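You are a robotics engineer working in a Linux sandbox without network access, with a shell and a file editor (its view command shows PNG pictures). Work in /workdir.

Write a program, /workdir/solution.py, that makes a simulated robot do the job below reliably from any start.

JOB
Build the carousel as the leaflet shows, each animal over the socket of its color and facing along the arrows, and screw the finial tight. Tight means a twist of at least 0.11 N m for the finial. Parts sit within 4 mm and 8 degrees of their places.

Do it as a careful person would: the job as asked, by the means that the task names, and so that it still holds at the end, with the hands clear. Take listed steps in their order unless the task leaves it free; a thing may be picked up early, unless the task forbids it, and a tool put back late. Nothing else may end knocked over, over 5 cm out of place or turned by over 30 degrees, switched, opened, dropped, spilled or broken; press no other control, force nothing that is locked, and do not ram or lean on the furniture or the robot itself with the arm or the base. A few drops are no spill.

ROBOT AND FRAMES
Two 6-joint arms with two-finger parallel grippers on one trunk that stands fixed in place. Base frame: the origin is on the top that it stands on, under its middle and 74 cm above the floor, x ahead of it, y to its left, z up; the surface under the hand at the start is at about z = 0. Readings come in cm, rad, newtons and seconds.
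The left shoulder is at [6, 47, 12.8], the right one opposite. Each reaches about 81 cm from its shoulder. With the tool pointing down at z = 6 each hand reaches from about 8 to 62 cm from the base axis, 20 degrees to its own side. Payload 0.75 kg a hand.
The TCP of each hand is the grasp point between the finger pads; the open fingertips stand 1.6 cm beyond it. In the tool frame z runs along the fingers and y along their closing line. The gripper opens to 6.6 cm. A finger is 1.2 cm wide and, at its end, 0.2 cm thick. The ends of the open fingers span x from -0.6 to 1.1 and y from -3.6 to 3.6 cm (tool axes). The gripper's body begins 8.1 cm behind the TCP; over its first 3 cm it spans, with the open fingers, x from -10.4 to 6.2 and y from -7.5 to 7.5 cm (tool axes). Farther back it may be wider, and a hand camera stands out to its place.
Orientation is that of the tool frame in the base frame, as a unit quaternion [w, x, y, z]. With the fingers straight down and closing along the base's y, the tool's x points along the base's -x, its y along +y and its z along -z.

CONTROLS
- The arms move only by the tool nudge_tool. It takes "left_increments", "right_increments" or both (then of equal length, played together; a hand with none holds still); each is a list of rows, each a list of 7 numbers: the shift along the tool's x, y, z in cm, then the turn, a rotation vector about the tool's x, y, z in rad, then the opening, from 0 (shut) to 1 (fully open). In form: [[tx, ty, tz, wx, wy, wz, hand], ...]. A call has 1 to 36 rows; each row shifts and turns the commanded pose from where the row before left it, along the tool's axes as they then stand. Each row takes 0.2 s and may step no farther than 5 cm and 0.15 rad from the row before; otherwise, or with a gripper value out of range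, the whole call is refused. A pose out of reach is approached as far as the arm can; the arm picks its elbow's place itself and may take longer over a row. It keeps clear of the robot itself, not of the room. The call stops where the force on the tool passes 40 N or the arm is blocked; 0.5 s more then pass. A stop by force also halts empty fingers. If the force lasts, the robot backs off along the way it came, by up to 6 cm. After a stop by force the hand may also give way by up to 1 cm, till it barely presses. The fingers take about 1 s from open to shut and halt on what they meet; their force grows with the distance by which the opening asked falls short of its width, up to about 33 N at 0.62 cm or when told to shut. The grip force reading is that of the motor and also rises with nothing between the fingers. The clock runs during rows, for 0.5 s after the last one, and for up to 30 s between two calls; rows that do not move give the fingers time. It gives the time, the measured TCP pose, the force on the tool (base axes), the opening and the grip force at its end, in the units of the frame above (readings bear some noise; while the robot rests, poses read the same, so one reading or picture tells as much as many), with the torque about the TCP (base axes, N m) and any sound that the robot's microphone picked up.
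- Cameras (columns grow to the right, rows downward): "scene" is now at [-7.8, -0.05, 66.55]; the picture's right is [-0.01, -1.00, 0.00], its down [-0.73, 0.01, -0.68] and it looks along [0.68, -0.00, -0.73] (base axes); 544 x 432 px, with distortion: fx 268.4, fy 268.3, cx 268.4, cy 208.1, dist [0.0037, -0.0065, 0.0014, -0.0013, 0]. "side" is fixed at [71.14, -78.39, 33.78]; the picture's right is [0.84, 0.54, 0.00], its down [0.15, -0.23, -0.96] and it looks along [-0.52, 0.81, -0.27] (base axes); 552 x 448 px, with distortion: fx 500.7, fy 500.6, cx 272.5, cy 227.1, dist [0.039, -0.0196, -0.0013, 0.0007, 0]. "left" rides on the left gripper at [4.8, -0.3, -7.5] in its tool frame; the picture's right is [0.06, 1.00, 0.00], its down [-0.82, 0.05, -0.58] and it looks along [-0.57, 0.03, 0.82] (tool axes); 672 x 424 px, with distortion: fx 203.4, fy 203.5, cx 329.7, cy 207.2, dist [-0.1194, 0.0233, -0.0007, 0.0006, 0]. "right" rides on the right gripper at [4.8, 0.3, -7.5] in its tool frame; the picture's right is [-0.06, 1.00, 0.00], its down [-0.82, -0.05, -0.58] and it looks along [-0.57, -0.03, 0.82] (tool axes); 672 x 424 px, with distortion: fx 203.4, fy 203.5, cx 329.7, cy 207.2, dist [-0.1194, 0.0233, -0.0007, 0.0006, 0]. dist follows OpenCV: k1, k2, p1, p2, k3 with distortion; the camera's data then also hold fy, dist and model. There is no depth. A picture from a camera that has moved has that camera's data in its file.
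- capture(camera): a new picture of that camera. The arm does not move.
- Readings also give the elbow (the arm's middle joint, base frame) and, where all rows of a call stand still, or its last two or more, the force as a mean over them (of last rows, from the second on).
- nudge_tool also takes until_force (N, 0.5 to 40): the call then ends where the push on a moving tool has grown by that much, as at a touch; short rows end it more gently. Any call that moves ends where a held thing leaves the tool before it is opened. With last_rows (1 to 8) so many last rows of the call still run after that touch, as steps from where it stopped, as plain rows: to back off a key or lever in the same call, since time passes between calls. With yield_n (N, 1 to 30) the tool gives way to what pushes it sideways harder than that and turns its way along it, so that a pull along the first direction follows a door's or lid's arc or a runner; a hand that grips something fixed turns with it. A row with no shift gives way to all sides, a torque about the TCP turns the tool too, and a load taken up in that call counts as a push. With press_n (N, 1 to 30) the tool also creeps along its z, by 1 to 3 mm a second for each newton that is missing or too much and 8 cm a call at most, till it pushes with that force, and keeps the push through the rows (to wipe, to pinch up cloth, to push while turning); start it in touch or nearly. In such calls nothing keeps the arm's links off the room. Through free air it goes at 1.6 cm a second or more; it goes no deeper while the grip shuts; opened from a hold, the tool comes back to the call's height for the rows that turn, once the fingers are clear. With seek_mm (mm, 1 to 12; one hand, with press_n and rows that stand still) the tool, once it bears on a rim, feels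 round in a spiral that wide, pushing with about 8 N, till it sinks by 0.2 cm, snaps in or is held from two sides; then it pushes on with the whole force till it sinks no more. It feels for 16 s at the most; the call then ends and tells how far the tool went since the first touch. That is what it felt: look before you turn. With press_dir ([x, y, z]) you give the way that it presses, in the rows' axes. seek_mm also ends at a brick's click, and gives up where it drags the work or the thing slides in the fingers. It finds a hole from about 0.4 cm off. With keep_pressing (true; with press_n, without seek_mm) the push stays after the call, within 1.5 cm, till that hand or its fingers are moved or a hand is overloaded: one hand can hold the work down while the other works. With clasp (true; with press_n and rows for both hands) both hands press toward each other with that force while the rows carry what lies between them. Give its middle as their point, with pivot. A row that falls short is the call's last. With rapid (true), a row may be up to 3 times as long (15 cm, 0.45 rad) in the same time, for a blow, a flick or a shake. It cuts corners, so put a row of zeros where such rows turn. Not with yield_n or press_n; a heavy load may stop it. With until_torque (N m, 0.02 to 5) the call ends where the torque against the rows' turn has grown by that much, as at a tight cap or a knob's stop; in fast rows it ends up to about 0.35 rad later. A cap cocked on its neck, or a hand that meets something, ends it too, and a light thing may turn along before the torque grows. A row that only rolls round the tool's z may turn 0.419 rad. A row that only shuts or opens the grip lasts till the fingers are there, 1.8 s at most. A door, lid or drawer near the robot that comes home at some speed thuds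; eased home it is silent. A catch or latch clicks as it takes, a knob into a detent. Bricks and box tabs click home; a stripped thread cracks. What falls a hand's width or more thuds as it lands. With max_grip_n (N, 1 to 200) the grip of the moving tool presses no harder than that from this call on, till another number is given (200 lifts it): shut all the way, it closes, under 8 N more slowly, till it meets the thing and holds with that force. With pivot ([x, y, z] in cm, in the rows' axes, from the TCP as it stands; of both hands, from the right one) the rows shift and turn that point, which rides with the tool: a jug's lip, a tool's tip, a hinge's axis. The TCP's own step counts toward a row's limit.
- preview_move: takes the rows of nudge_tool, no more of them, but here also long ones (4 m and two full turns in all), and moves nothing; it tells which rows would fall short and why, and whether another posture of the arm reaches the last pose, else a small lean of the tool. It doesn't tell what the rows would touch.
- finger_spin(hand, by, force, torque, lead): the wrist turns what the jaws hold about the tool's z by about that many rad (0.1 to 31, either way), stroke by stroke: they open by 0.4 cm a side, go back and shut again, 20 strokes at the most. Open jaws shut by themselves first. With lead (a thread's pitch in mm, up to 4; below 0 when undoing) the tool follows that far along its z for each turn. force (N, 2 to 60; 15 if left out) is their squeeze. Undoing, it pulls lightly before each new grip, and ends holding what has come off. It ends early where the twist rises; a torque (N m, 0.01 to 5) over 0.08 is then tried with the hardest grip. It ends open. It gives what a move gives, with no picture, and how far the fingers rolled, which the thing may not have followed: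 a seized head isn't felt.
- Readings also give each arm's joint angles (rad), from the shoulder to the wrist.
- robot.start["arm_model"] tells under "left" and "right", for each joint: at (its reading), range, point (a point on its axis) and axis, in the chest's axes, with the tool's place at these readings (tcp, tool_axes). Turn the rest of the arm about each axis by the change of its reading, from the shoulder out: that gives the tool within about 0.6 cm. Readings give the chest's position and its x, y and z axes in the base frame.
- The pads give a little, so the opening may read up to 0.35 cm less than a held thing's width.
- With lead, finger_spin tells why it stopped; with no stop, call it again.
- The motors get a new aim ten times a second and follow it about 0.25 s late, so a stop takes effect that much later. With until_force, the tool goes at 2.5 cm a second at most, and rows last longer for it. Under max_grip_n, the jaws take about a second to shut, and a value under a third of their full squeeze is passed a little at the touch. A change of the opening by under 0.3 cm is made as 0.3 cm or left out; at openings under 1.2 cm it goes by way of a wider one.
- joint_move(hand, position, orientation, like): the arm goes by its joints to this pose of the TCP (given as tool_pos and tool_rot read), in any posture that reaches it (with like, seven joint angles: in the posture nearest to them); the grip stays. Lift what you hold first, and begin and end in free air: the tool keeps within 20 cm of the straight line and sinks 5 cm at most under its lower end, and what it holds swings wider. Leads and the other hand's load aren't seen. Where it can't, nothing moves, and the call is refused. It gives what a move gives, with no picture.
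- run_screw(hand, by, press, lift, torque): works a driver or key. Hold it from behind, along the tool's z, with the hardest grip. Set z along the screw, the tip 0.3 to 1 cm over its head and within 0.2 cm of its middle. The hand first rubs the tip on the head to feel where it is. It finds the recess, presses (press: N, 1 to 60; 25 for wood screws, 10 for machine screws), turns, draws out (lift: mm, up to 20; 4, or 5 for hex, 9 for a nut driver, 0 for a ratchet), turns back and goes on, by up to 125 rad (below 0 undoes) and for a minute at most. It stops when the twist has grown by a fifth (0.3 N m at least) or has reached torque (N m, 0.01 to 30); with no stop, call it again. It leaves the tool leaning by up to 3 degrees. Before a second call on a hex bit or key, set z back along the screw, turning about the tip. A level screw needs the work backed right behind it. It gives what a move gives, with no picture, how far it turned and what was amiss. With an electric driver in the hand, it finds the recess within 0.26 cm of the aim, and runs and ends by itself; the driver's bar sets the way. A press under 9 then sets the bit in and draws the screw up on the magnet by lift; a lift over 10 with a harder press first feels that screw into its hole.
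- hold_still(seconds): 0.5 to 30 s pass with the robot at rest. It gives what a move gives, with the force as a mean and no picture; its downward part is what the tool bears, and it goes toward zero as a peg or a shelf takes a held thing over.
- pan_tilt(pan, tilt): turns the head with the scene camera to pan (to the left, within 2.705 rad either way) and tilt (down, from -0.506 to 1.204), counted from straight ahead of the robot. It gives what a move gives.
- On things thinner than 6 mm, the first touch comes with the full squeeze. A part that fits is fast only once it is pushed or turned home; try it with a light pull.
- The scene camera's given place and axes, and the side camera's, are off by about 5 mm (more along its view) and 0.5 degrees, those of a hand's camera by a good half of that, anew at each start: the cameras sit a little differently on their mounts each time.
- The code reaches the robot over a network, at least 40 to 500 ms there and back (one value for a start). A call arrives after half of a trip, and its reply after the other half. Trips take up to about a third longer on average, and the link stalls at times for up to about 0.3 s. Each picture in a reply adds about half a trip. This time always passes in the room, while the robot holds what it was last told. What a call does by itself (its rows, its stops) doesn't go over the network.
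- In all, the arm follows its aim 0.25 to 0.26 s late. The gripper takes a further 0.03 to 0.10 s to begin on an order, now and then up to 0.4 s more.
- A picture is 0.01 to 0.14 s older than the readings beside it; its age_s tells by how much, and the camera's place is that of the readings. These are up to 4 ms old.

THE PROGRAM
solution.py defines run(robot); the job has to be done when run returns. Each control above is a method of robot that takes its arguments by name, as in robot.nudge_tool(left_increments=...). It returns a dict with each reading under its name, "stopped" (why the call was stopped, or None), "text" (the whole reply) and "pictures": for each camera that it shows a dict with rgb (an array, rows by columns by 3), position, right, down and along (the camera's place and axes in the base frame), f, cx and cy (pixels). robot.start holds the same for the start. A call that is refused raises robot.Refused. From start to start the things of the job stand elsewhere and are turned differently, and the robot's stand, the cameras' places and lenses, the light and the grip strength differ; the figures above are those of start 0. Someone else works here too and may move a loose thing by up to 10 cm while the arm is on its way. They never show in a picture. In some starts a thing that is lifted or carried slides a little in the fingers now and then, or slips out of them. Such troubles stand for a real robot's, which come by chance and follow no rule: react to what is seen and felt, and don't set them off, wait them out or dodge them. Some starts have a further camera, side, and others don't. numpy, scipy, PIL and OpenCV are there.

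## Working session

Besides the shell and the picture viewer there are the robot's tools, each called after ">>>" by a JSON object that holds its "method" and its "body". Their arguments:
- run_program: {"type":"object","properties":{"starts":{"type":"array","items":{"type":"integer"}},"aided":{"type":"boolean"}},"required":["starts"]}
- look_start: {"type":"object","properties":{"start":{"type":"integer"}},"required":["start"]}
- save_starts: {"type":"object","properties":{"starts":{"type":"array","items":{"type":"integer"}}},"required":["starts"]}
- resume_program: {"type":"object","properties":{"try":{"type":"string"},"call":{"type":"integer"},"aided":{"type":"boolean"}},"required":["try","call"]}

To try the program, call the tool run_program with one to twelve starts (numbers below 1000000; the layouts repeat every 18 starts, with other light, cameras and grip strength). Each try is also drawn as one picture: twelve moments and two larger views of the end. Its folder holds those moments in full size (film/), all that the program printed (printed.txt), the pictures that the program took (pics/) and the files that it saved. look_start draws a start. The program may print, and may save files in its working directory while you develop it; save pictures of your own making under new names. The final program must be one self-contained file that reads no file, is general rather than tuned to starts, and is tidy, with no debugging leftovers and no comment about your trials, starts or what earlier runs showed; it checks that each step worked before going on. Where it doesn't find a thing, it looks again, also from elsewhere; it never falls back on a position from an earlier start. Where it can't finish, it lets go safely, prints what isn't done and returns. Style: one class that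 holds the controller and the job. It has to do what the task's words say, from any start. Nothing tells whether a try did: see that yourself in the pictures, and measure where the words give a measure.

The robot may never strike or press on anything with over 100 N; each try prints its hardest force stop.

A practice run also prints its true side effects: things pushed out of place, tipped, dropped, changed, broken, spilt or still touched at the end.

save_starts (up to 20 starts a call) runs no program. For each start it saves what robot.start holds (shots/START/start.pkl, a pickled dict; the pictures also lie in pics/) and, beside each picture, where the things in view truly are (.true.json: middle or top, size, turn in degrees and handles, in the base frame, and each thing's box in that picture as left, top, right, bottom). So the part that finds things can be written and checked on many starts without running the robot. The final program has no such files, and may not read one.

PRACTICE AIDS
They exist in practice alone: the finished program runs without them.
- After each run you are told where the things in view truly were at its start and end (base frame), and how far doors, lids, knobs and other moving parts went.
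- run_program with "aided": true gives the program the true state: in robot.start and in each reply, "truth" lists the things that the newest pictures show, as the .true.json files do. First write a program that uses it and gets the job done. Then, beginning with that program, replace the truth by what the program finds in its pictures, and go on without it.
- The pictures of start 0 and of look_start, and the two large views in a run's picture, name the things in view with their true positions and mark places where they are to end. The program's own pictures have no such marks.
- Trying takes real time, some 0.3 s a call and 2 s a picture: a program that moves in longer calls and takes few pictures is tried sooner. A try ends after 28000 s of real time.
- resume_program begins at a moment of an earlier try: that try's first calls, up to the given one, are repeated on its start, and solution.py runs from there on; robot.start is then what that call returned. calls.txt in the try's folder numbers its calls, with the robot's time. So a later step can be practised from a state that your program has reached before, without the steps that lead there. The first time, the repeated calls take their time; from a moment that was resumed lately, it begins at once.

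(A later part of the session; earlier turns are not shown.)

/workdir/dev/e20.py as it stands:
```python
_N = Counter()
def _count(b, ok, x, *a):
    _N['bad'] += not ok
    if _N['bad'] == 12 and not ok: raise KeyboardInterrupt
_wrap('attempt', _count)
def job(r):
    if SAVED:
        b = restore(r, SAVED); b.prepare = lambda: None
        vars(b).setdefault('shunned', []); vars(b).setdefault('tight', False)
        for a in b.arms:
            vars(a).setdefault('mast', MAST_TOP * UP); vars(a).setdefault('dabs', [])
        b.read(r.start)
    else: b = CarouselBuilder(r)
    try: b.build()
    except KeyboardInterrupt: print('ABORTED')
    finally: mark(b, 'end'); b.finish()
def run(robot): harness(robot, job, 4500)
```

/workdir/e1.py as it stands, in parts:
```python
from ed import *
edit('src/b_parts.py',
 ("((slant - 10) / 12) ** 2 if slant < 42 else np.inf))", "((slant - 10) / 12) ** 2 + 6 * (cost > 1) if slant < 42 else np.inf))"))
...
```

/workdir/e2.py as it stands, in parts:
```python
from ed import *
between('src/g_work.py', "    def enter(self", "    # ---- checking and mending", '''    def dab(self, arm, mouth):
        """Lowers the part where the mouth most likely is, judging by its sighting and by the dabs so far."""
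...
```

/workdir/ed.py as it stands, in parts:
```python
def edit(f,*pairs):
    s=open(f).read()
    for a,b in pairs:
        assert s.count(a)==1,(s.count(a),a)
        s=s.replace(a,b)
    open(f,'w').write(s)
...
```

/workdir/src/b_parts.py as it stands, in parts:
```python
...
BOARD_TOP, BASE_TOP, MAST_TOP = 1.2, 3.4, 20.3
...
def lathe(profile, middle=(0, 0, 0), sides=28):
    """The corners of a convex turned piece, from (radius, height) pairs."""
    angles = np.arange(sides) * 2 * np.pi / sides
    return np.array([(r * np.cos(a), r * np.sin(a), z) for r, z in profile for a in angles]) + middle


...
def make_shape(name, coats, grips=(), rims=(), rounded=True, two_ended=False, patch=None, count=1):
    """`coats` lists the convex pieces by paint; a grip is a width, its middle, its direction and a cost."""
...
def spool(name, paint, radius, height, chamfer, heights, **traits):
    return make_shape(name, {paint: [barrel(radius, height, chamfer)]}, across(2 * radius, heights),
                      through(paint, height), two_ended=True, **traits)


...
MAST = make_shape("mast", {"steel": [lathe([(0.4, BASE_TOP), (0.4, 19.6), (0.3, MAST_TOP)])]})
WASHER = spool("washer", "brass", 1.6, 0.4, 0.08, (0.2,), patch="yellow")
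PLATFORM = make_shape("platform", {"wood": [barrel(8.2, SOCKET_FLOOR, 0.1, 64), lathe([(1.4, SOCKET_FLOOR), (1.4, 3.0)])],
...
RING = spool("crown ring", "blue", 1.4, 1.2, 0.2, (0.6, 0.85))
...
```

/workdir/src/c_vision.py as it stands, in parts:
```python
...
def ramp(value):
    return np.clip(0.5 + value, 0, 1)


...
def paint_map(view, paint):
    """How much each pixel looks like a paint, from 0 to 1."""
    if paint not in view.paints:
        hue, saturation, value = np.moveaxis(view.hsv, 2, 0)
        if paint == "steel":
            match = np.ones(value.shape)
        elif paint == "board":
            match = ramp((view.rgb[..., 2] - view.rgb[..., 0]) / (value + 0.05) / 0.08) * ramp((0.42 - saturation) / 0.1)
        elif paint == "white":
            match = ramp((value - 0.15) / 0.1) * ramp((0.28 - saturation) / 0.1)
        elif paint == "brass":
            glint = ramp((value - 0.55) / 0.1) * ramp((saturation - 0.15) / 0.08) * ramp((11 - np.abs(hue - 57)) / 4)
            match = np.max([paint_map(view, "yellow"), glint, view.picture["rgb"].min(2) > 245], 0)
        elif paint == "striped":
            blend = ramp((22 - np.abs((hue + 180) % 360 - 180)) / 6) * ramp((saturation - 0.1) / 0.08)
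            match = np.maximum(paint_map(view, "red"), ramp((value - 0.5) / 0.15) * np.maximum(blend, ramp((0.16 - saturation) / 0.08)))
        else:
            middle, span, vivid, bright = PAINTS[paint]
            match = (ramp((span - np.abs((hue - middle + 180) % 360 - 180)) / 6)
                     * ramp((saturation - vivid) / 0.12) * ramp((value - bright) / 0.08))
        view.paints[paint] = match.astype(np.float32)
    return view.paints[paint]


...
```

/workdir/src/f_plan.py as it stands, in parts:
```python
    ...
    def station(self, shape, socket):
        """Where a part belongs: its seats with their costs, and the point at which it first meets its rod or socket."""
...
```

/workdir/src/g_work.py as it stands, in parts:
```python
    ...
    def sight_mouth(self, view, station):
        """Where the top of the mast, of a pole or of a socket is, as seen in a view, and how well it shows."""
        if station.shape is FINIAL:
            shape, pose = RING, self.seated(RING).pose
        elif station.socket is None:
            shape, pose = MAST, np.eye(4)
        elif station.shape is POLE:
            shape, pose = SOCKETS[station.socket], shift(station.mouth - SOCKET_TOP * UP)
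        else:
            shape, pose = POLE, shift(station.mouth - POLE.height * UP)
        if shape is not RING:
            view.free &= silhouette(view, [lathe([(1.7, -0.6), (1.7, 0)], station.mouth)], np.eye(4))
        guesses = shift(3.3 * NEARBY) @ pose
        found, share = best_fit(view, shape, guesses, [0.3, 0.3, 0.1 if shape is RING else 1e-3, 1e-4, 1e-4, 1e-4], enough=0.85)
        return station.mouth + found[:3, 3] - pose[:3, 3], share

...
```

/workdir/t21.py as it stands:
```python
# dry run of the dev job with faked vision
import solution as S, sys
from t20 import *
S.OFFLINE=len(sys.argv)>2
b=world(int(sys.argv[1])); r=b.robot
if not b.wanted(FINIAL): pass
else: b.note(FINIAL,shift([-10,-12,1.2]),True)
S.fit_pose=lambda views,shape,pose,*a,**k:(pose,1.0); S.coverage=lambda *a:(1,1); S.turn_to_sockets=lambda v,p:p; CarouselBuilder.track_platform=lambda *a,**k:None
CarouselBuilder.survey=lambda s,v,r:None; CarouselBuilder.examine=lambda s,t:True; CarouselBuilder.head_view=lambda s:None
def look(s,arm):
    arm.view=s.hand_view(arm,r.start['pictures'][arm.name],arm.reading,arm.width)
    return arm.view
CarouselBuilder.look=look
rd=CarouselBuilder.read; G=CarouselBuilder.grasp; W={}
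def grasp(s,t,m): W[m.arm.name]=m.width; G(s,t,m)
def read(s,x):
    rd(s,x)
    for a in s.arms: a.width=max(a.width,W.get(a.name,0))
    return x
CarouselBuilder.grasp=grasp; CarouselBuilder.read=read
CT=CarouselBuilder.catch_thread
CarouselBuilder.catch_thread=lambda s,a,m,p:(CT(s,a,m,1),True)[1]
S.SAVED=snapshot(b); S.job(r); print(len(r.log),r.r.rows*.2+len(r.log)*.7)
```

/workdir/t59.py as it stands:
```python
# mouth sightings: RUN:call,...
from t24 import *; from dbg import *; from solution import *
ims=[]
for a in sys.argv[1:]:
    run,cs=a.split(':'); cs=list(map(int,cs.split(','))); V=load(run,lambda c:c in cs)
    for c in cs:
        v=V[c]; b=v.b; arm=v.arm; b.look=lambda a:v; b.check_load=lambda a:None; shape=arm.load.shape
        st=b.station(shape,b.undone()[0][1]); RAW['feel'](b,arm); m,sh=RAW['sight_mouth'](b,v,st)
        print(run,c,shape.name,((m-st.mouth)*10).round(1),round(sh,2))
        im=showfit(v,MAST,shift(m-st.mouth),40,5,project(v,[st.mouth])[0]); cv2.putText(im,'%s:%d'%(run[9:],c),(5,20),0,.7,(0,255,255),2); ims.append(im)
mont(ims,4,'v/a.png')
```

View /workdir/v/a.png

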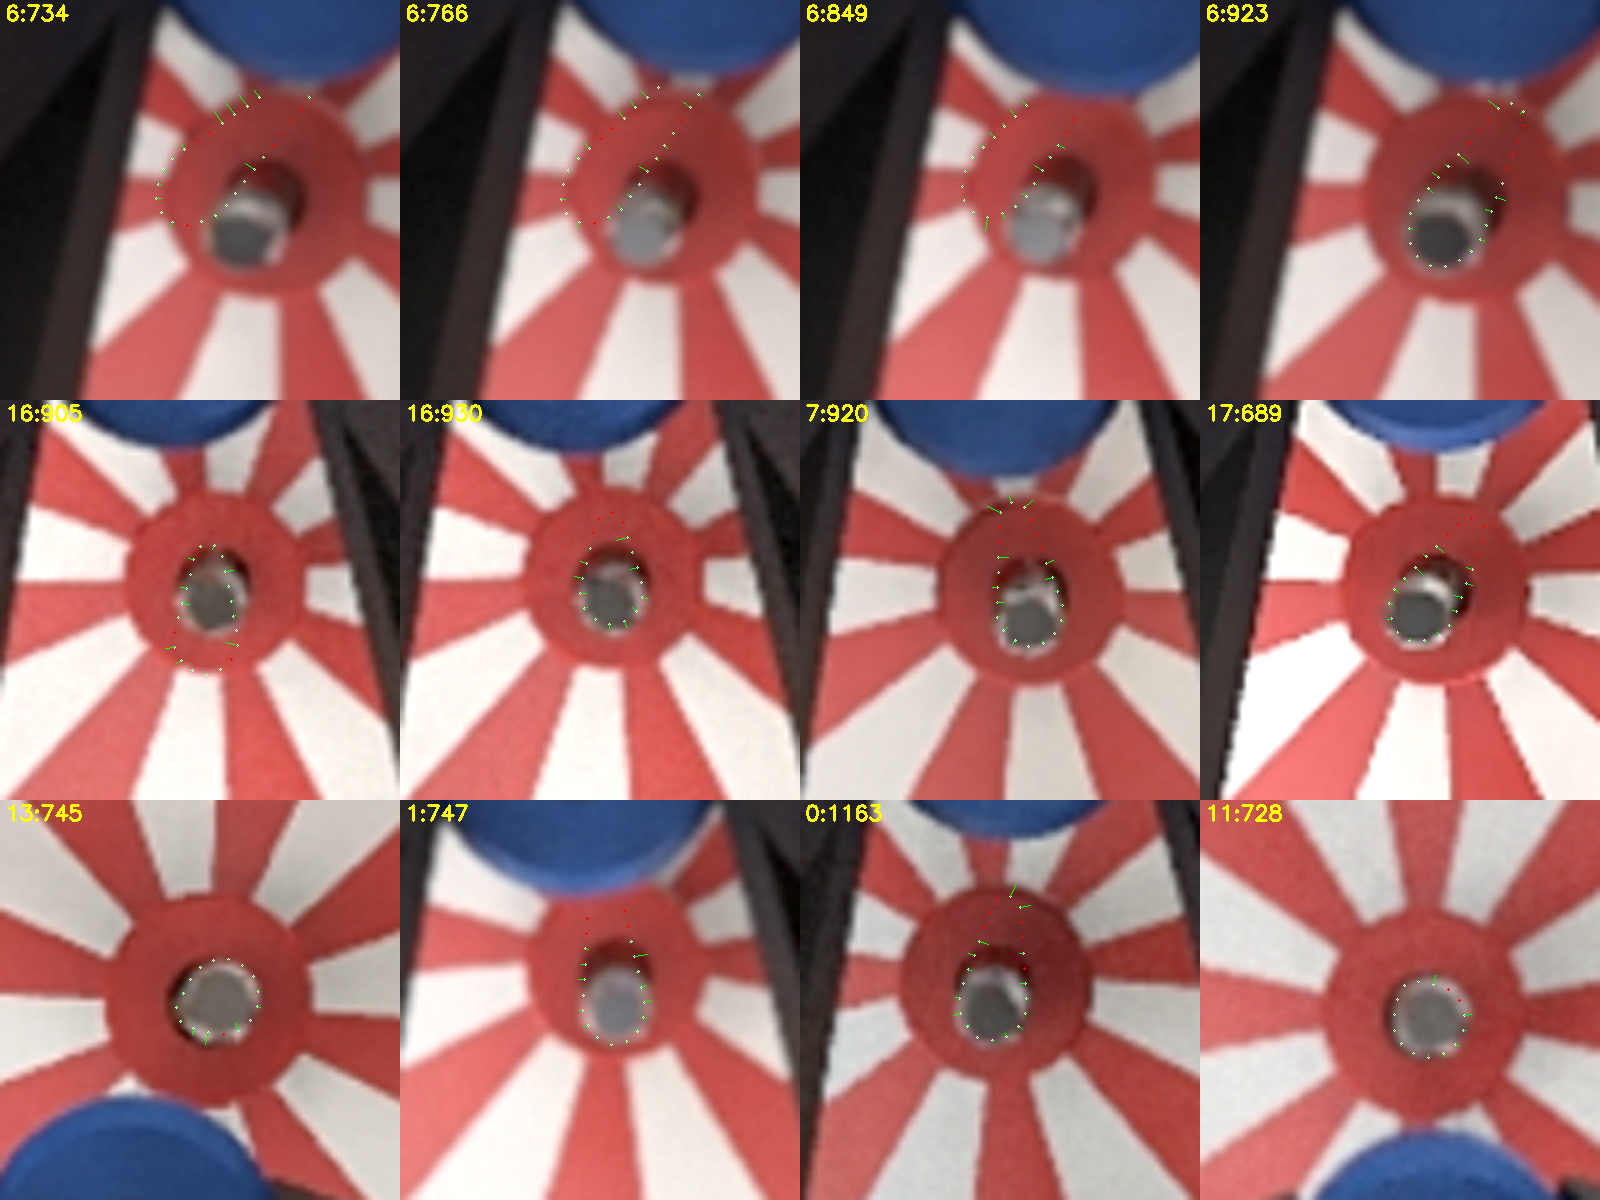

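```bash
cd /workdir && python3 - <<'E'
from ed import *
edit('src/b_parts.py',("""WASHER = spool(""","""MAST_TIP = make_shape("mast tip", {"grey": [lathe([(0.39, 19.8), (0.39, MAST_TOP - 0.1), (0.3, MAST_TOP)])]})
WASHER = spool("""))
edit('src/c_vision.py',("""        elif paint == "white":
""","""        elif paint == "grey":
            match = ramp((0.4 - saturation) / 0.12)
        elif paint == "white":
"""))
edit('src/g_work.py',("            shape, pose = MAST, np.eye(4)\n","            shape, pose = MAST_TIP if station.shape is RING else MAST, np.eye(4)\n"))
E
python3 build.py dev/e20.py; sed -i "s/showfit(v,MAST,shift(m-st.mouth),40,5/showfit(v,MAST_TIP if shape is RING else MAST,shift(m-st.mouth),30,3.3/; s/mont(ims,4/mont(ims,7/" t59.py;  timeout 570 python3 t59.py 024_start6:734,766,849,923 023_start16:905,930 024_start7:920 024_start17:689 024_start13:745 024_start1:747 023_start0:1163,1195 024_start11:728 023_start12:817 023_start3:863 023_start4:749 023_start9:761 024_start15:818 024_start2:804 024_start5:830 024_start8:785
```

```text
024_start6 734 crown ring [-0.8 -5.5 -0. ] 0.82
024_start6 766 crown ring [-0.9 -4.8  0. ] 0.8
024_start6 849 crown ring [-1.1 -4.7  0. ] 0.85
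024_start6 923 crown ring [-0.6 -4.9 -0. ] 0.75
023_start16 905 crown ring [ 1.2  0.3 -0. ] 0.8
023_start16 930 crown ring [ 1.3  0.1 -0. ] 0.83
024_start7 920 crown ring [ 0.1 -3.4  0. ] 0.66
024_start17 689 crown ring [ 0.2 -2.  -0. ] 0.88
024_start13 745 crown ring [ 0.8 -0.8  0. ] 0.59
024_start1 747 crown ring [ 0.4 -1.5  0. ] 0.69
023_start0 1163 crown ring [-1.2  1.2  0. ] 0.85
023_start0 1195 crown ring [-0.7  1.  -0. ] 0.83
024_start11 728 crown ring [ 0.9 -2.9  0. ] 0.7
023_start12 817 crown ring [ 0.3 -2.6 -0. ] 0.77
023_start3 863 crown ring [ 1.8 -0.2 -0. ] 0.8
023_start4 749 crown ring [-0.1 -1.1 -0. ] 0.86
023_start9 761 crown ring [-0.1  1.3  0. ] 0.73
024_start15 818 crown ring [ 1.5 -0.8  0. ] 0.79
024_start2 804 crown ring [ 1.5 -1.1  0. ] 0.83
024_start5 830 crown ring [ 0.  1. -0.] 0.83
024_start8 785 crown ring [ 2.4 -1.4  0. ] 0.53
```

View /workdir/v/a.png

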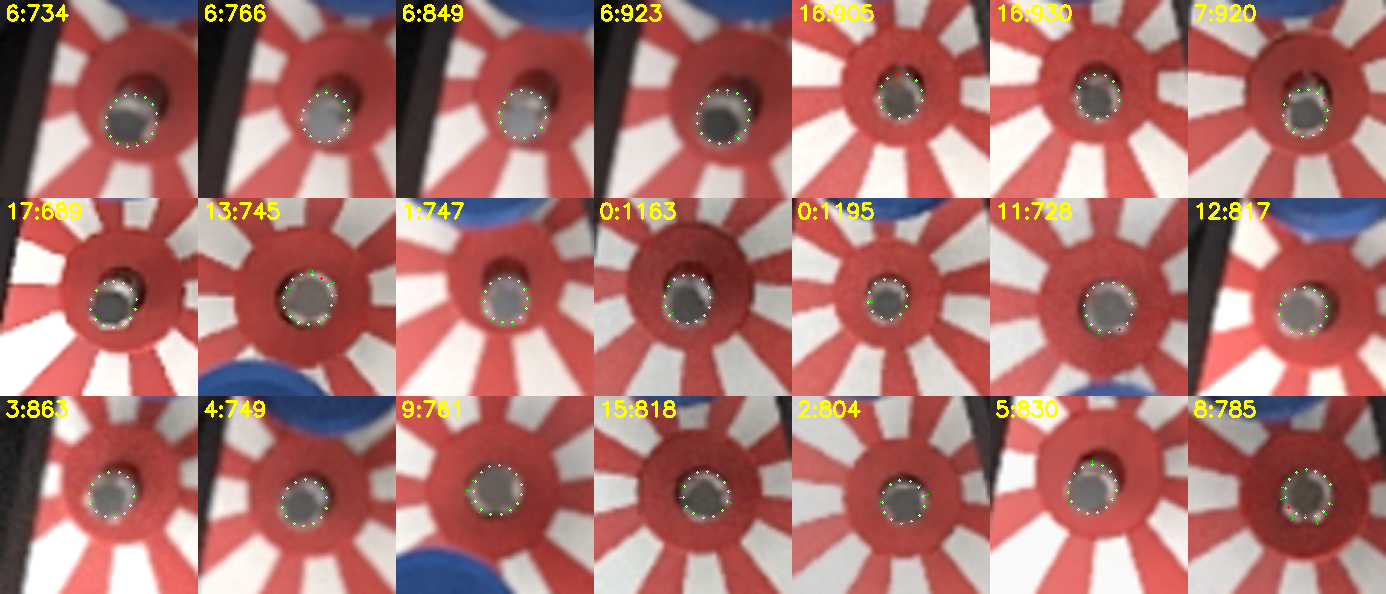

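```bash
cd /workdir && ls && wc src/* && (timeout 550 python3 t21.py 0 | tail -15)
```

```text
build.py
cal0.pkl
cal3.pkl
dbg.py
dev
e1.py
e2.py
e3.py
ed.py
fin.pkl
lib0.py
mock0.py
mont.py
o1.txt
o2.txt
o3.txt
pics
replay.py
runs
shots
solution.py
src
src_024
src_bak1
src_bak2
src_ok023
start0
t.py
t1.py
t10.py
t11.py
t12.py
t13.py
t14.py
t15.py
t16.py
t17.py
t18.py
t19.py
t2.py
t20.py
t21.py
t22.py
t23.py
t24.py
t25.py
t26.py
t27.py
t28.py
t29.py
t3.py
t30.py
t31.py
t32.py
t33.py
t34.py
t35.py
t36.py
t37.py
t38.py
t39.py
t4.py
t40.py
t41.py
t42.py
t43.py
t44.py
t45.py
t46.py
t47.py
t48.py
t49.py
t5.py
t50.py
t51.py
t52.py
t53.py
t54.py
t55.py
t56.py
t57.py
t58.py
t59.py
t6.py
t7.py
t8.py
t9.py
trace.txt
v
   133    598   4437 src/a_geom.py
   233   1856  14119 src/b_parts.py
   394   2719  20405 src/c_vision.py
   350   2380  20109 src/d_motion.py
   195   1394  12107 src/e_find.py
   142   1187   9702 src/f_plan.py
   423   2641  23092 src/g_work.py
     8      9    126 src/z_run.py
  1878  12784 104097 total
Setback: the finial is not tight on the ring
Setback: the finial is not tight on the ring
Setback: the finial is not tight on the ring
Setback: the finial is not tight on the ring
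Not done: screwing the finial tight
2134 3697.8
```

```bash
cd /workdir && cp -r src src_028 && python3 build.py dev/e20.py && cat src/a_geom.py src/b_parts.py
```

```text
"""Builds the toy carousel with two arms, guided by the head and hand cameras.

Lengths are in cm and angles in rad. Poses are 4x4 matrices, alone or in stacks.
"""
from collections import Counter
from contextlib import suppress
from functools import cache
from itertools import chain, product
from types import SimpleNamespace

import cv2
import numpy as np
from scipy.optimize import least_squares
from scipy.spatial import ConvexHull
from scipy.spatial.transform import Rotation

# ------------------------------------------------------------------ geometry

X, Y, Z = 0, 1, 2
DEG = np.pi / 180
UP = np.array([0.0, 0.0, 1.0])


def turn(axis, angle):
    angle = np.asarray(angle, float)
    pose = np.tile(np.eye(4), angle.shape + (1, 1))
    i, j = (axis + 1) % 3, (axis + 2) % 3
    pose[..., i, i] = pose[..., j, j] = np.cos(angle)
    pose[..., j, i] = np.sin(angle)
    pose[..., i, j] = -np.sin(angle)
    return pose


def shift(offset):
    offset = np.asarray(offset, float)
    pose = np.tile(np.eye(4), offset.shape[:-1] + (1, 1))
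    pose[..., :3, 3] = offset
    return pose


def twist(step):
    """The pose given by a shift and a rotation vector."""
    pose = shift(step[:3])
    pose[:3, :3] = Rotation.from_rotvec(step[3:6]).as_matrix()
    return pose


def untwist(pose):
    return np.r_[pose[:3, 3], Rotation.from_matrix(pose[:3, :3]).as_rotvec()]


def inverse(pose):
    result = np.array(pose)
    result[..., :3, :3] = np.swapaxes(pose[..., :3, :3], -1, -2)
    result[..., :3, 3:] = -result[..., :3, :3] @ pose[..., :3, 3:]
    return result


def carry(pose, points):
    return np.asarray(points, float) @ np.swapaxes(pose[..., :3, :3], -1, -2) + pose[..., None, :3, 3]


def spot_of(pose, point):
    return pose[..., :3, :3] @ np.asarray(point, float) + pose[..., :3, 3]


def length(vectors):
    return np.linalg.norm(vectors, axis=-1)


def unit(vectors):
    return vectors / (length(vectors)[..., None] + 1e-12)


def wrap(angle):
    return (angle + np.pi) % (2 * np.pi) - np.pi


def heading(vector):
    return np.arctan2(vector[..., 1], vector[..., 0])


def lean_of(pose):
    return np.arccos(np.clip(pose[..., 2, 2], -1, 1))


def aim(azimuth, tilt, roll=np.pi):
    """A tool pointing down, then tilted toward an azimuth. At roll pi the camera is on top."""
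    return turn(Z, azimuth) @ turn(Y, np.pi - np.asarray(tilt)) @ turn(Z, roll)


# ---------------------------------------------------------------- kinematics

UPPER_ARM, FOREARM, HAND = (5.955, 0, 30), 30.0, 19.99
UPPER_LENGTH, UPPER_BEND = np.hypot(5.955, 30), np.arctan2(5.955, 30)
LOWEST = np.array([-3.05, -1.81, 0.035, -3.05, 0.12, -3.05])
HIGHEST = np.array([3.05, 1.22, 3.1, 3.05, 2.199, 3.05])
WRIST_REACH = 60.0
CAMERA_MOUNT = {"left": shift([4.75, -0.28, -7.54]) @ turn(Z, -3.46 * DEG) @ turn(Y, -35 * DEG) @ turn(Z, 90 * DEG),
                "right": shift([4.75, 0.28, -7.54]) @ turn(Z, 3.46 * DEG) @ turn(Y, -35 * DEG) @ turn(Z, 90 * DEG)}


def forward(joints):
    """The tool's pose, counted from the shoulder."""
    q = np.moveaxis(joints, -1, 0)
    return (turn(Z, q[0]) @ turn(Y, q[1]) @ shift(UPPER_ARM) @ turn(Y, q[2]) @ shift(FOREARM * UP)
            @ turn(Z, q[3]) @ turn(Y, q[4]) @ turn(Z, q[5]) @ shift(HAND * UP))


def bend(radius, height):
    """Shoulder and elbow angles that bring the wrist to a radius and a height."""
    cosine = (radius ** 2 + height ** 2 - UPPER_LENGTH ** 2 - FOREARM ** 2) / (2 * UPPER_LENGTH * FOREARM)
    elbow = np.arccos(np.clip(cosine, -1, 1))
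    inner = np.arctan2(FOREARM * np.sin(elbow), UPPER_LENGTH + FOREARM * np.cos(elbow))
    return np.arctan2(radius, height) - inner - UPPER_BEND, elbow + UPPER_BEND


def unbend(joints):
    """The wrist's radius and height."""
    upper, fore = joints[..., 1] + UPPER_BEND, joints[..., 1] + joints[..., 2]
    return UPPER_LENGTH * np.sin(upper) + FOREARM * np.sin(fore), UPPER_LENGTH * np.cos(upper) + FOREARM * np.cos(fore)


def backward(pose):
    """Joint angles for a tool pose counted from the shoulder; a pose out of reach stretches the arm."""
    wrist = spot_of(pose, -HAND * UP)
    waist = heading(wrist)
    shoulder, elbow = bend(length(wrist[..., :2]), wrist[..., 2])
    rest = inverse(turn(Z, waist) @ turn(Y, shoulder + elbow)) @ pose
    return np.stack([waist, shoulder, elbow, heading(rest[..., :3, 2]), lean_of(rest),
                     np.arctan2(rest[..., 2, 1], -rest[..., 2, 0])], -1)


# ------------------------------------------------------------------- the kit
# The world's origin lies on the table under the mast, with the axes of the work board.
# A part's origin is the lower end of its bore, with z along the bore and x toward an animal's nose.

BOARD_TOP, BASE_TOP, MAST_TOP = 1.2, 3.4, 20.3
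SOCKET_CIRCLE, SOCKET_FLOOR, SOCKET_TOP, BORE = 5.8, 0.8, 2.2, 0.475
SOCKET_PAINTS = ("blue", "pink", "green", "yellow")


def lathe(profile, middle=(0, 0, 0), sides=28):
    """The corners of a convex turned piece, from (radius, height) pairs."""
    angles = np.arange(sides) * 2 * np.pi / sides
    return np.array([(r * np.cos(a), r * np.sin(a), z) for r, z in profile for a in angles]) + middle


def barrel(radius, height, chamfer, sides=28):
    return lathe([(radius - chamfer, 0), (radius, chamfer), (radius, height - chamfer), (radius - chamfer, height)], sides=sides)


def slab(profile, thickness=1.6):
    return np.array([(x, y, z) for x, z in profile for y in (-thickness / 2, thickness / 2)])


def block(low, high):
    return np.array(list(product(*zip(low, high))), float)


def solid(corners, rounded=False, pose=np.eye(4)):
    """The box or upright cylinder around some corners, for keeping clear of them."""
    low, high = corners.min(0), corners.max(0)
    return SimpleNamespace(pose=pose @ shift((low + high) / 2), half=(high - low) / 2, rounded=rounded)


def rim(paint, height, facing, middle=(0, 0, 0), radius=BORE, beyond=None):
    """The edge of a bore that opens upward (facing 1) or downward (-1); `beyond` is the height of its other end."""
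    ring = lathe([(radius, 0)], middle, 24)
    return SimpleNamespace(paint=paint, facing=facing, points=ring + np.outer(height, UP),
                           beyond=None if beyond is None else ring + np.outer(beyond, UP))


def through(paint, height):
    """Both edges of a bore that runs right through a part."""
    return [rim(paint, 0, -1, beyond=height), rim(paint, height, 1, beyond=0)]


def make_shape(name, coats, grips=(), rims=(), rounded=True, two_ended=False, patch=None, count=1):
    """`coats` lists the convex pieces by paint; a grip is a width, its middle, its direction and a cost."""
    pieces = [piece for coat in coats.values() for piece in coat]
    corners = np.concatenate(pieces)
    return SimpleNamespace(name=name, count=count, area=ConvexHull(corners).area / 4 if grips else 0,
                           coats=coats, patch=patch or next(iter(coats)), pieces=pieces, corners=corners,
                           middle=(corners.min(0) + corners.max(0)) / 2, height=corners[:, 2].max(),
                           radius=length(corners[:, :2]).max(), grips=grips, rims=rims, rounded=rounded,
                           two_ended=two_ended)


def across(width, heights):
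    """Grips across the bore, the better the earlier."""
    return [(width, (0, 0, height), np.eye(4), 0.15 * k) for k, height in enumerate(heights)]


def spool(name, paint, radius, height, chamfer, heights, **traits):
    return make_shape(name, {paint: [barrel(radius, height, chamfer)]}, across(2 * radius, heights),
                      through(paint, height), two_ended=True, **traits)


def animal(name, paint, profile, pieces, ends):
    """A figure sawn to a profile; `ends` are pairs of profile points by which it can be taken while it lies flat."""
    profile, grips = np.array(profile), across(1.6, (1.5, 2.0))
    for first, second in np.array(ends):
        (x, z), (dx, dz) = (first + second) / 2, second - first
        grips.append((np.hypot(dx, dz), (x, 0, z), turn(Y, -np.arctan2(dz, dx)) @ turn(Z, np.pi / 2), 2.5))
    back = profile[(np.abs(profile[:, 0]) < 1.3) & (profile[:, 1] > 2) & (profile[:, 1] < 3.1)]
    top = np.interp(lathe([(BORE, 0)], sides=24)[:, 0], *back[back[:, 0].argsort()].T)
    return make_shape(name, {paint: [slab(profile[list(piece)]) for piece in pieces]}, grips,
                      through(paint, top), rounded=False)


def socket_spot(paint):
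    return spot_of(turn(Z, SOCKET_PAINTS.index(paint) * np.pi / 2), (SOCKET_CIRCLE, 0, 0))


BOARD = make_shape("board", {"board": [block((-12, -42, BOARD_TOP), (19, 42, BOARD_TOP))]})
BASE = make_shape("base", {"purple": [lathe([(8.5, BOARD_TOP), (8.5, 2.6), (1.6, BASE_TOP)], sides=64)]})
MAST = make_shape("mast", {"steel": [lathe([(0.4, BASE_TOP), (0.4, 19.6), (0.3, MAST_TOP)])]})
MAST_TIP = make_shape("mast tip", {"grey": [lathe([(0.39, 19.8), (0.39, MAST_TOP - 0.1), (0.3, MAST_TOP)])]})
WASHER = spool("washer", "brass", 1.6, 0.4, 0.08, (0.2,), patch="yellow")
PLATFORM = make_shape("platform", {"wood": [barrel(8.2, SOCKET_FLOOR, 0.1, 64), lathe([(1.4, SOCKET_FLOOR), (1.4, 3.0)])],
                                   **{paint: [lathe([(1.0, SOCKET_FLOOR), (1.0, SOCKET_TOP)], socket_spot(paint))]
                                      for paint in SOCKET_PAINTS}}, across(2.8, (2.1,)),
                      [*through("wood", 3.0), *(rim(paint, SOCKET_TOP, 1, socket_spot(paint), 0.42) for paint in SOCKET_PAINTS)])
SOCKETS = {paint: make_shape("socket", {paint: [lathe([(1.0, SOCKET_FLOOR), (1.0, SOCKET_TOP)])]},
                             rims=[rim(paint, SOCKET_TOP, 1, radius=0.42)]) for paint in SOCKET_PAINTS}
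TEAL_DRUM = spool("teal drum", "teal", 1.5, 3.6, 0.15, (1.8, 2.6, 1.0))
YELLOW_DRUM = spool("yellow drum", "yellow", 1.5, 3.6, 0.15, (1.8, 2.6, 1.0))
POLE = make_shape("pole", {"white": [barrel(0.4, 9.2, 0.1)]}, across(0.8, (6.0, 7.5, 4.6)), two_ended=True, count=4)
SHORT_BEAD = spool("short bead", "red", 0.95, 1.2, 0.25, (0.6, 0.85), count=2)
LONG_BEAD = spool("long bead", "purple", 0.95, 2.8, 0.2, (1.4, 2.0), count=2)
CANOPY = make_shape("canopy", {"striped": [lathe([(8.8, 0), (8.8, 0.85), (1.3, 2.6)], sides=48)],
                               "red": [lathe([(1.3, 2.6), (1.3, 4.2)])]},
                    across(2.6, (3.5, 3.8)), through("red", 4.2), patch="red")
RING = spool("crown ring", "blue", 1.4, 1.2, 0.2, (0.6, 0.85))
FINIAL = make_shape("finial", {"orange": [lathe([(0.92, 0), (1.33, 0.35), (1.45, 1.0), (1.46, 1.5), (1.32, 2.0),
                                                 (1.04, 2.4), (0.65, 2.65), (0.2, 2.8)])]},
                    across(2.9, (1.3,)), [rim("orange", 0, -1, radius=0.43)])
RABBIT = animal("rabbit", "pink",
                [(-1.8, 0), (1.55, 0), (1.7, 1.3), (2.45, 1.55), (2.5, 2.0), (2.2, 2.35), (1.9, 2.65), (1.55, 3.8), (1.1, 3.8),
                 (1.0, 2.65), (0.6, 2.2), (-0.8, 2.35), (-1.65, 1.75), (-2.1, 1.2), (-2.6, 1.1), (-2.6, 0.6), (-2.05, 0.5)],
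                [(0, 1, 2, 10, 11, 12, 13, 16), (2, 3, 4, 5, 6, 9, 10), (6, 7, 8, 9), (13, 14, 15, 16)],
                [((-2.6, 1.3), (2.5, 1.3)), ((-2.6, 1.7), (2.5, 1.7)), ((-0.3, 0), (-0.3, 2.35))])
DUCK = animal("duck", "yellow",
              [(-1.6, 0), (1.4, 0), (2.1, 0.65), (2.05, 1.45), (1.65, 2.05), (2.05, 2.55), (2.55, 2.75), (2.05, 3.1), (1.85, 3.5),
               (1.2, 3.7), (0.7, 3.3), (0.75, 2.15), (-1.25, 2.1), (-2.3, 2.5), (-2.55, 2.5), (-2.35, 0.8)],
              [(0, 1, 2, 3, 4, 11, 12, 15), (4, 5, 7, 8, 9, 10, 11), (5, 6, 7), (12, 13, 14, 15)],
              [((-2.55, 2.4), (2.55, 2.4)), ((-0.4, 0), (-0.4, 2.15))])
WHALE = animal("whale", "blue",
               [(-1.0, 0), (1.95, 0), (2.6, 0.6), (2.55, 1.75), (1.95, 2.55), (0.8, 2.75), (-0.65, 2.25), (-1.4, 1.6), (-1.75, 2.05),
                (-1.4, 2.9), (-2.05, 2.8), (-2.55, 3.0), (-2.45, 2.05), (-2.05, 0.65)],
               [(0, 1, 2, 3, 4, 5, 6, 7, 13), (7, 8, 12, 13), (8, 10, 11, 12), (8, 9, 10)],
               [((-2.55, 1.8), (2.6, 1.8)), ((0.9, 0), (0.9, 2.75))])
SNAIL = animal("snail", "green",
               [(-2.35, 0), (1.85, 0), (2.25, 0.45), (2.25, 1.6), (2.65, 1.95), (2.45, 2.45), (1.7, 2.55), (1.45, 2.05), (1.5, 1.05),
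                (1.2, 0.85), (1.0, 2.1), (0.4, 2.9), (-0.5, 3.05), (-1.45, 2.55), (-1.8, 1.55), (-1.65, 0.45)],
               [(9, 10, 11, 12, 13, 14, 15), (0, 1, 2, 8, 9, 15), (2, 3, 7, 8), (3, 4, 5, 6, 7)],
               [((-1.8, 1.8), (2.65, 1.8)), ((-0.3, 0), (-0.3, 3.05))])
SMALL_PARTS = (WASHER, TEAL_DRUM, YELLOW_DRUM, SHORT_BEAD, LONG_BEAD, RABBIT, DUCK, SNAIL, WHALE, RING, FINIAL)
PARTS = (*SMALL_PARTS, PLATFORM, CANOPY, POLE)
LEAFLET = carry(shift([20.8, 0, 0]) @ turn(Y, -60 * DEG), list(product(np.linspace(0, 30, 7), np.linspace(-21, 22, 9), (-0.5, 0))))
WASHER_SPOT = (-8.5, 12.5, 2.0)
RACK_SPOTS = [(x, 36.5, BOARD_TOP) for x in (-5.5, 0.5, 6.5, 12.5)]
FLOORS = [solid(block((-99, -99, -9), (99, 99, 0))), solid(block((-12, -42, -1), (19, 42, BOARD_TOP)))]
FIXTURES = [solid(lathe([(8.5, 0), (8.5, 2.9)]), True), solid(lathe([(5, 0), (5, BASE_TOP)]), True), solid(MAST.corners, True),
            solid(block((-7.6, 35.3, 0), (14.6, 37.7, 3.2))), solid(block((-9.1, 10.2, 0), (-7.9, 14.8, 2.0))),
            solid(block((0, -21, -0.5), (30, 22, 0)), pose=shift([20.8, 0, 0]) @ turn(Y, -60 * DEG)),
            *(solid(block((8.3, -2, 0), (9.6, 2, 2.2)), pose=turn(Z, k * np.pi / 2 + np.pi / 4)) for k in range(4))]

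# ---------------------------------------------------------------- the gripper

# sections of a finger: z, x from and to, y from and to (counted from half the opening)
FINGER = np.array([(-8.0, -2.5, 2.8, 0.7, 3.0), (-6.0, -2.5, 2.8, 0.7, 2.6), (-4.0, -1.9, 2.1, 0.55, 1.8),
                   (-2.0, -1.25, 1.6, 0.3, 1.1), (0.0, -0.6, 1.1, 0.05, 0.4), (1.6, -0.25, 0.9, 0.0, 0.22)])
WIDEST = 6.6


def finger_balls():
    balls = []
    for z in (1.48, 0.9, 0.3, -0.4, -1.2, -2.1, -3.1, -4.2, -5.5, -7.0):
        back, front, inner, outer = (np.interp(z, FINGER[:, 0], FINGER[:, k]) for k in range(1, 5))
        radius = (outer - inner) / 2
        count = 3 if z > 0.5 else 4
        balls += [(x, inner + radius, z, radius) for x in np.linspace(back + radius, front - radius, count)]
    return np.array(balls)


FINGER_BALLS = finger_balls()
BODY_BALLS = np.array([(x, y, -9.8, 2.1) for x in (-1.6, 1.6) for y in np.linspace(-6.1, 6.1, 6)]
                      + [(4.8, y, z, 1.6) for y in (-0.4, 0.4) for z in (-7.7, -9.5)]
                      + [(x, y, z, 1.6) for x in (-7, -10.1) for y in (-1.1, 1.1) for z in (-10.5, -12.6)]
                      + [(-4.5, 0, -12, 2.5)] + [(0, 0, z, 4.2) for z in (-13, -16.5, -20)])


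def hand_balls(opening):
    """Balls (x, y, z, radius) that cover the gripper."""
    finger = FINGER_BALLS + [0, opening / 2, 0, 0]
    return np.concatenate([finger, finger * [1, -1, 1, 1], BODY_BALLS])


def finger_pieces(opening):
    rings = [np.array([(x, y + opening / 2, z) for x in (back, front) for y in (inner, outer)])
             for z, back, front, inner, outer in FINGER]
    return [np.concatenate(pair) * [1, side, 1] for pair in zip(rings, rings[1:]) for side in (1, -1)]


def distance(solids, points, horizon=9.0):
    """How far points are from the solids, up to a horizon."""
    flat = points.reshape(-1, 3)
    nearest = np.full(len(flat), horizon)
    low, high = flat.min(0, initial=np.inf), flat.max(0, initial=-np.inf)
    for body in solids:
        middle, extent = body.pose[:3, 3], np.abs(body.pose[:3, :3]) @ body.half + horizon
        if np.all((middle + extent > low) & (middle - extent < high)):
            near = np.flatnonzero(np.abs(flat[:, 1] - middle[1]) < extent[1])
            near = near[(np.abs(flat[near, 0] - middle[0]) < extent[0]) & (np.abs(flat[near, 2] - middle[2]) < extent[2])]
            local = np.abs((flat[near] - middle) @ body.pose[:3, :3])
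            gaps = np.c_[length(local[:, :2]), local[:, 2]] - body.half[::2] if body.rounded else local - body.half
            nearest[near] = np.minimum(nearest[near], length(np.maximum(gaps, 0)) + np.minimum(gaps.max(1), 0))
    return nearest.reshape(points.shape[:-1])


# points between the pads (x and z of the tool), each with its cost
PINCHES = ((0.35, 1.0, 0.0), (0.3, 0.35, 0.1), (0.35, 1.25, 0.5), (0.05, 1.4, 2.5), (0.6, 1.4, 2.5))
SLACK = 1.3  # how much wider than a part the fingers open


@cache
def holds_of(name):
    """The ways to hold a part: its pose in the tool's frame, the width held, a cost, and a cost for threading it so."""
    shape = next(shape for shape in PARTS if shape.name == name)
    tilts = np.arange(-90, 90, 7.5) * DEG if shape.two_ended else np.arange(-180, 180, 7.5) * DEG
    sides = np.arange(24) * 15 * DEG if shape is PLATFORM else (0,) if shape.rounded else (0, np.pi)
    hulls = [ConvexHull(piece).equations for piece in shape.pieces]
    found = []
    for (width, middle, way, cost), (x, z, extra), side in product(shape.grips, PINCHES[:5 if shape is WASHER else 3], sides):
        tools, balls = shift(middle) @ way @ aim(side, tilts) @ shift([-x, 0, -z]), hand_balls(width + 0.2)
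        points = carry(tools, balls[:, :3])
        gaps = np.min([(points @ hull[:, :3].T + hull[:, 3]).max(2) for hull in hulls], 0) - balls[:, 3]
        for tool in tools[np.all(gaps > np.where(balls[:, 2] < -8, 0.5, 0.0), 1)]:
            slant = np.arccos(unit(spot_of(tool, (4.75, 0, -7.54)))[2]) / DEG
            found.append((inverse(tool), width, cost + extra, ((slant - 10) / 12) ** 2 + 6 * (cost > 1) if slant < 42 else np.inf))
    return SimpleNamespace(**dict(zip(("poses", "widths", "costs", "threading"), map(np.array, zip(*found)))))


def twins(shape):
    """The turns of a part that leave it the same."""
    if not shape.rounded or shape is PLATFORM:
        return np.eye(4)[None]
    spins = turn(Z, np.arange(24) * 15 * DEG)
    return np.r_[spins, shift(shape.height * UP) @ turn(Y, np.pi) @ spins] if shape.two_ended else spins


def misplacement(shape, pose, seat):
    """How far a part is from a seat: sideways, upward, and by what angle."""
    gap = spot_of(pose, shape.middle) - spot_of(seat, shape.middle)
    if not shape.rounded:
        angle = length(untwist(inverse(seat) @ pose)[3:])
    else:
        angle = np.arccos(min(1.0, abs(pose[2, 2]))) if shape.two_ended else lean_of(pose)
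    return length(gap[:2]), gap[2], angle


def sits(shape, pose, seat):
    aside, above, angle = misplacement(shape, pose, seat)
    return aside < 0.7 and above < 0.6 and angle < (8 if shape.rounded else 5) * DEG
```

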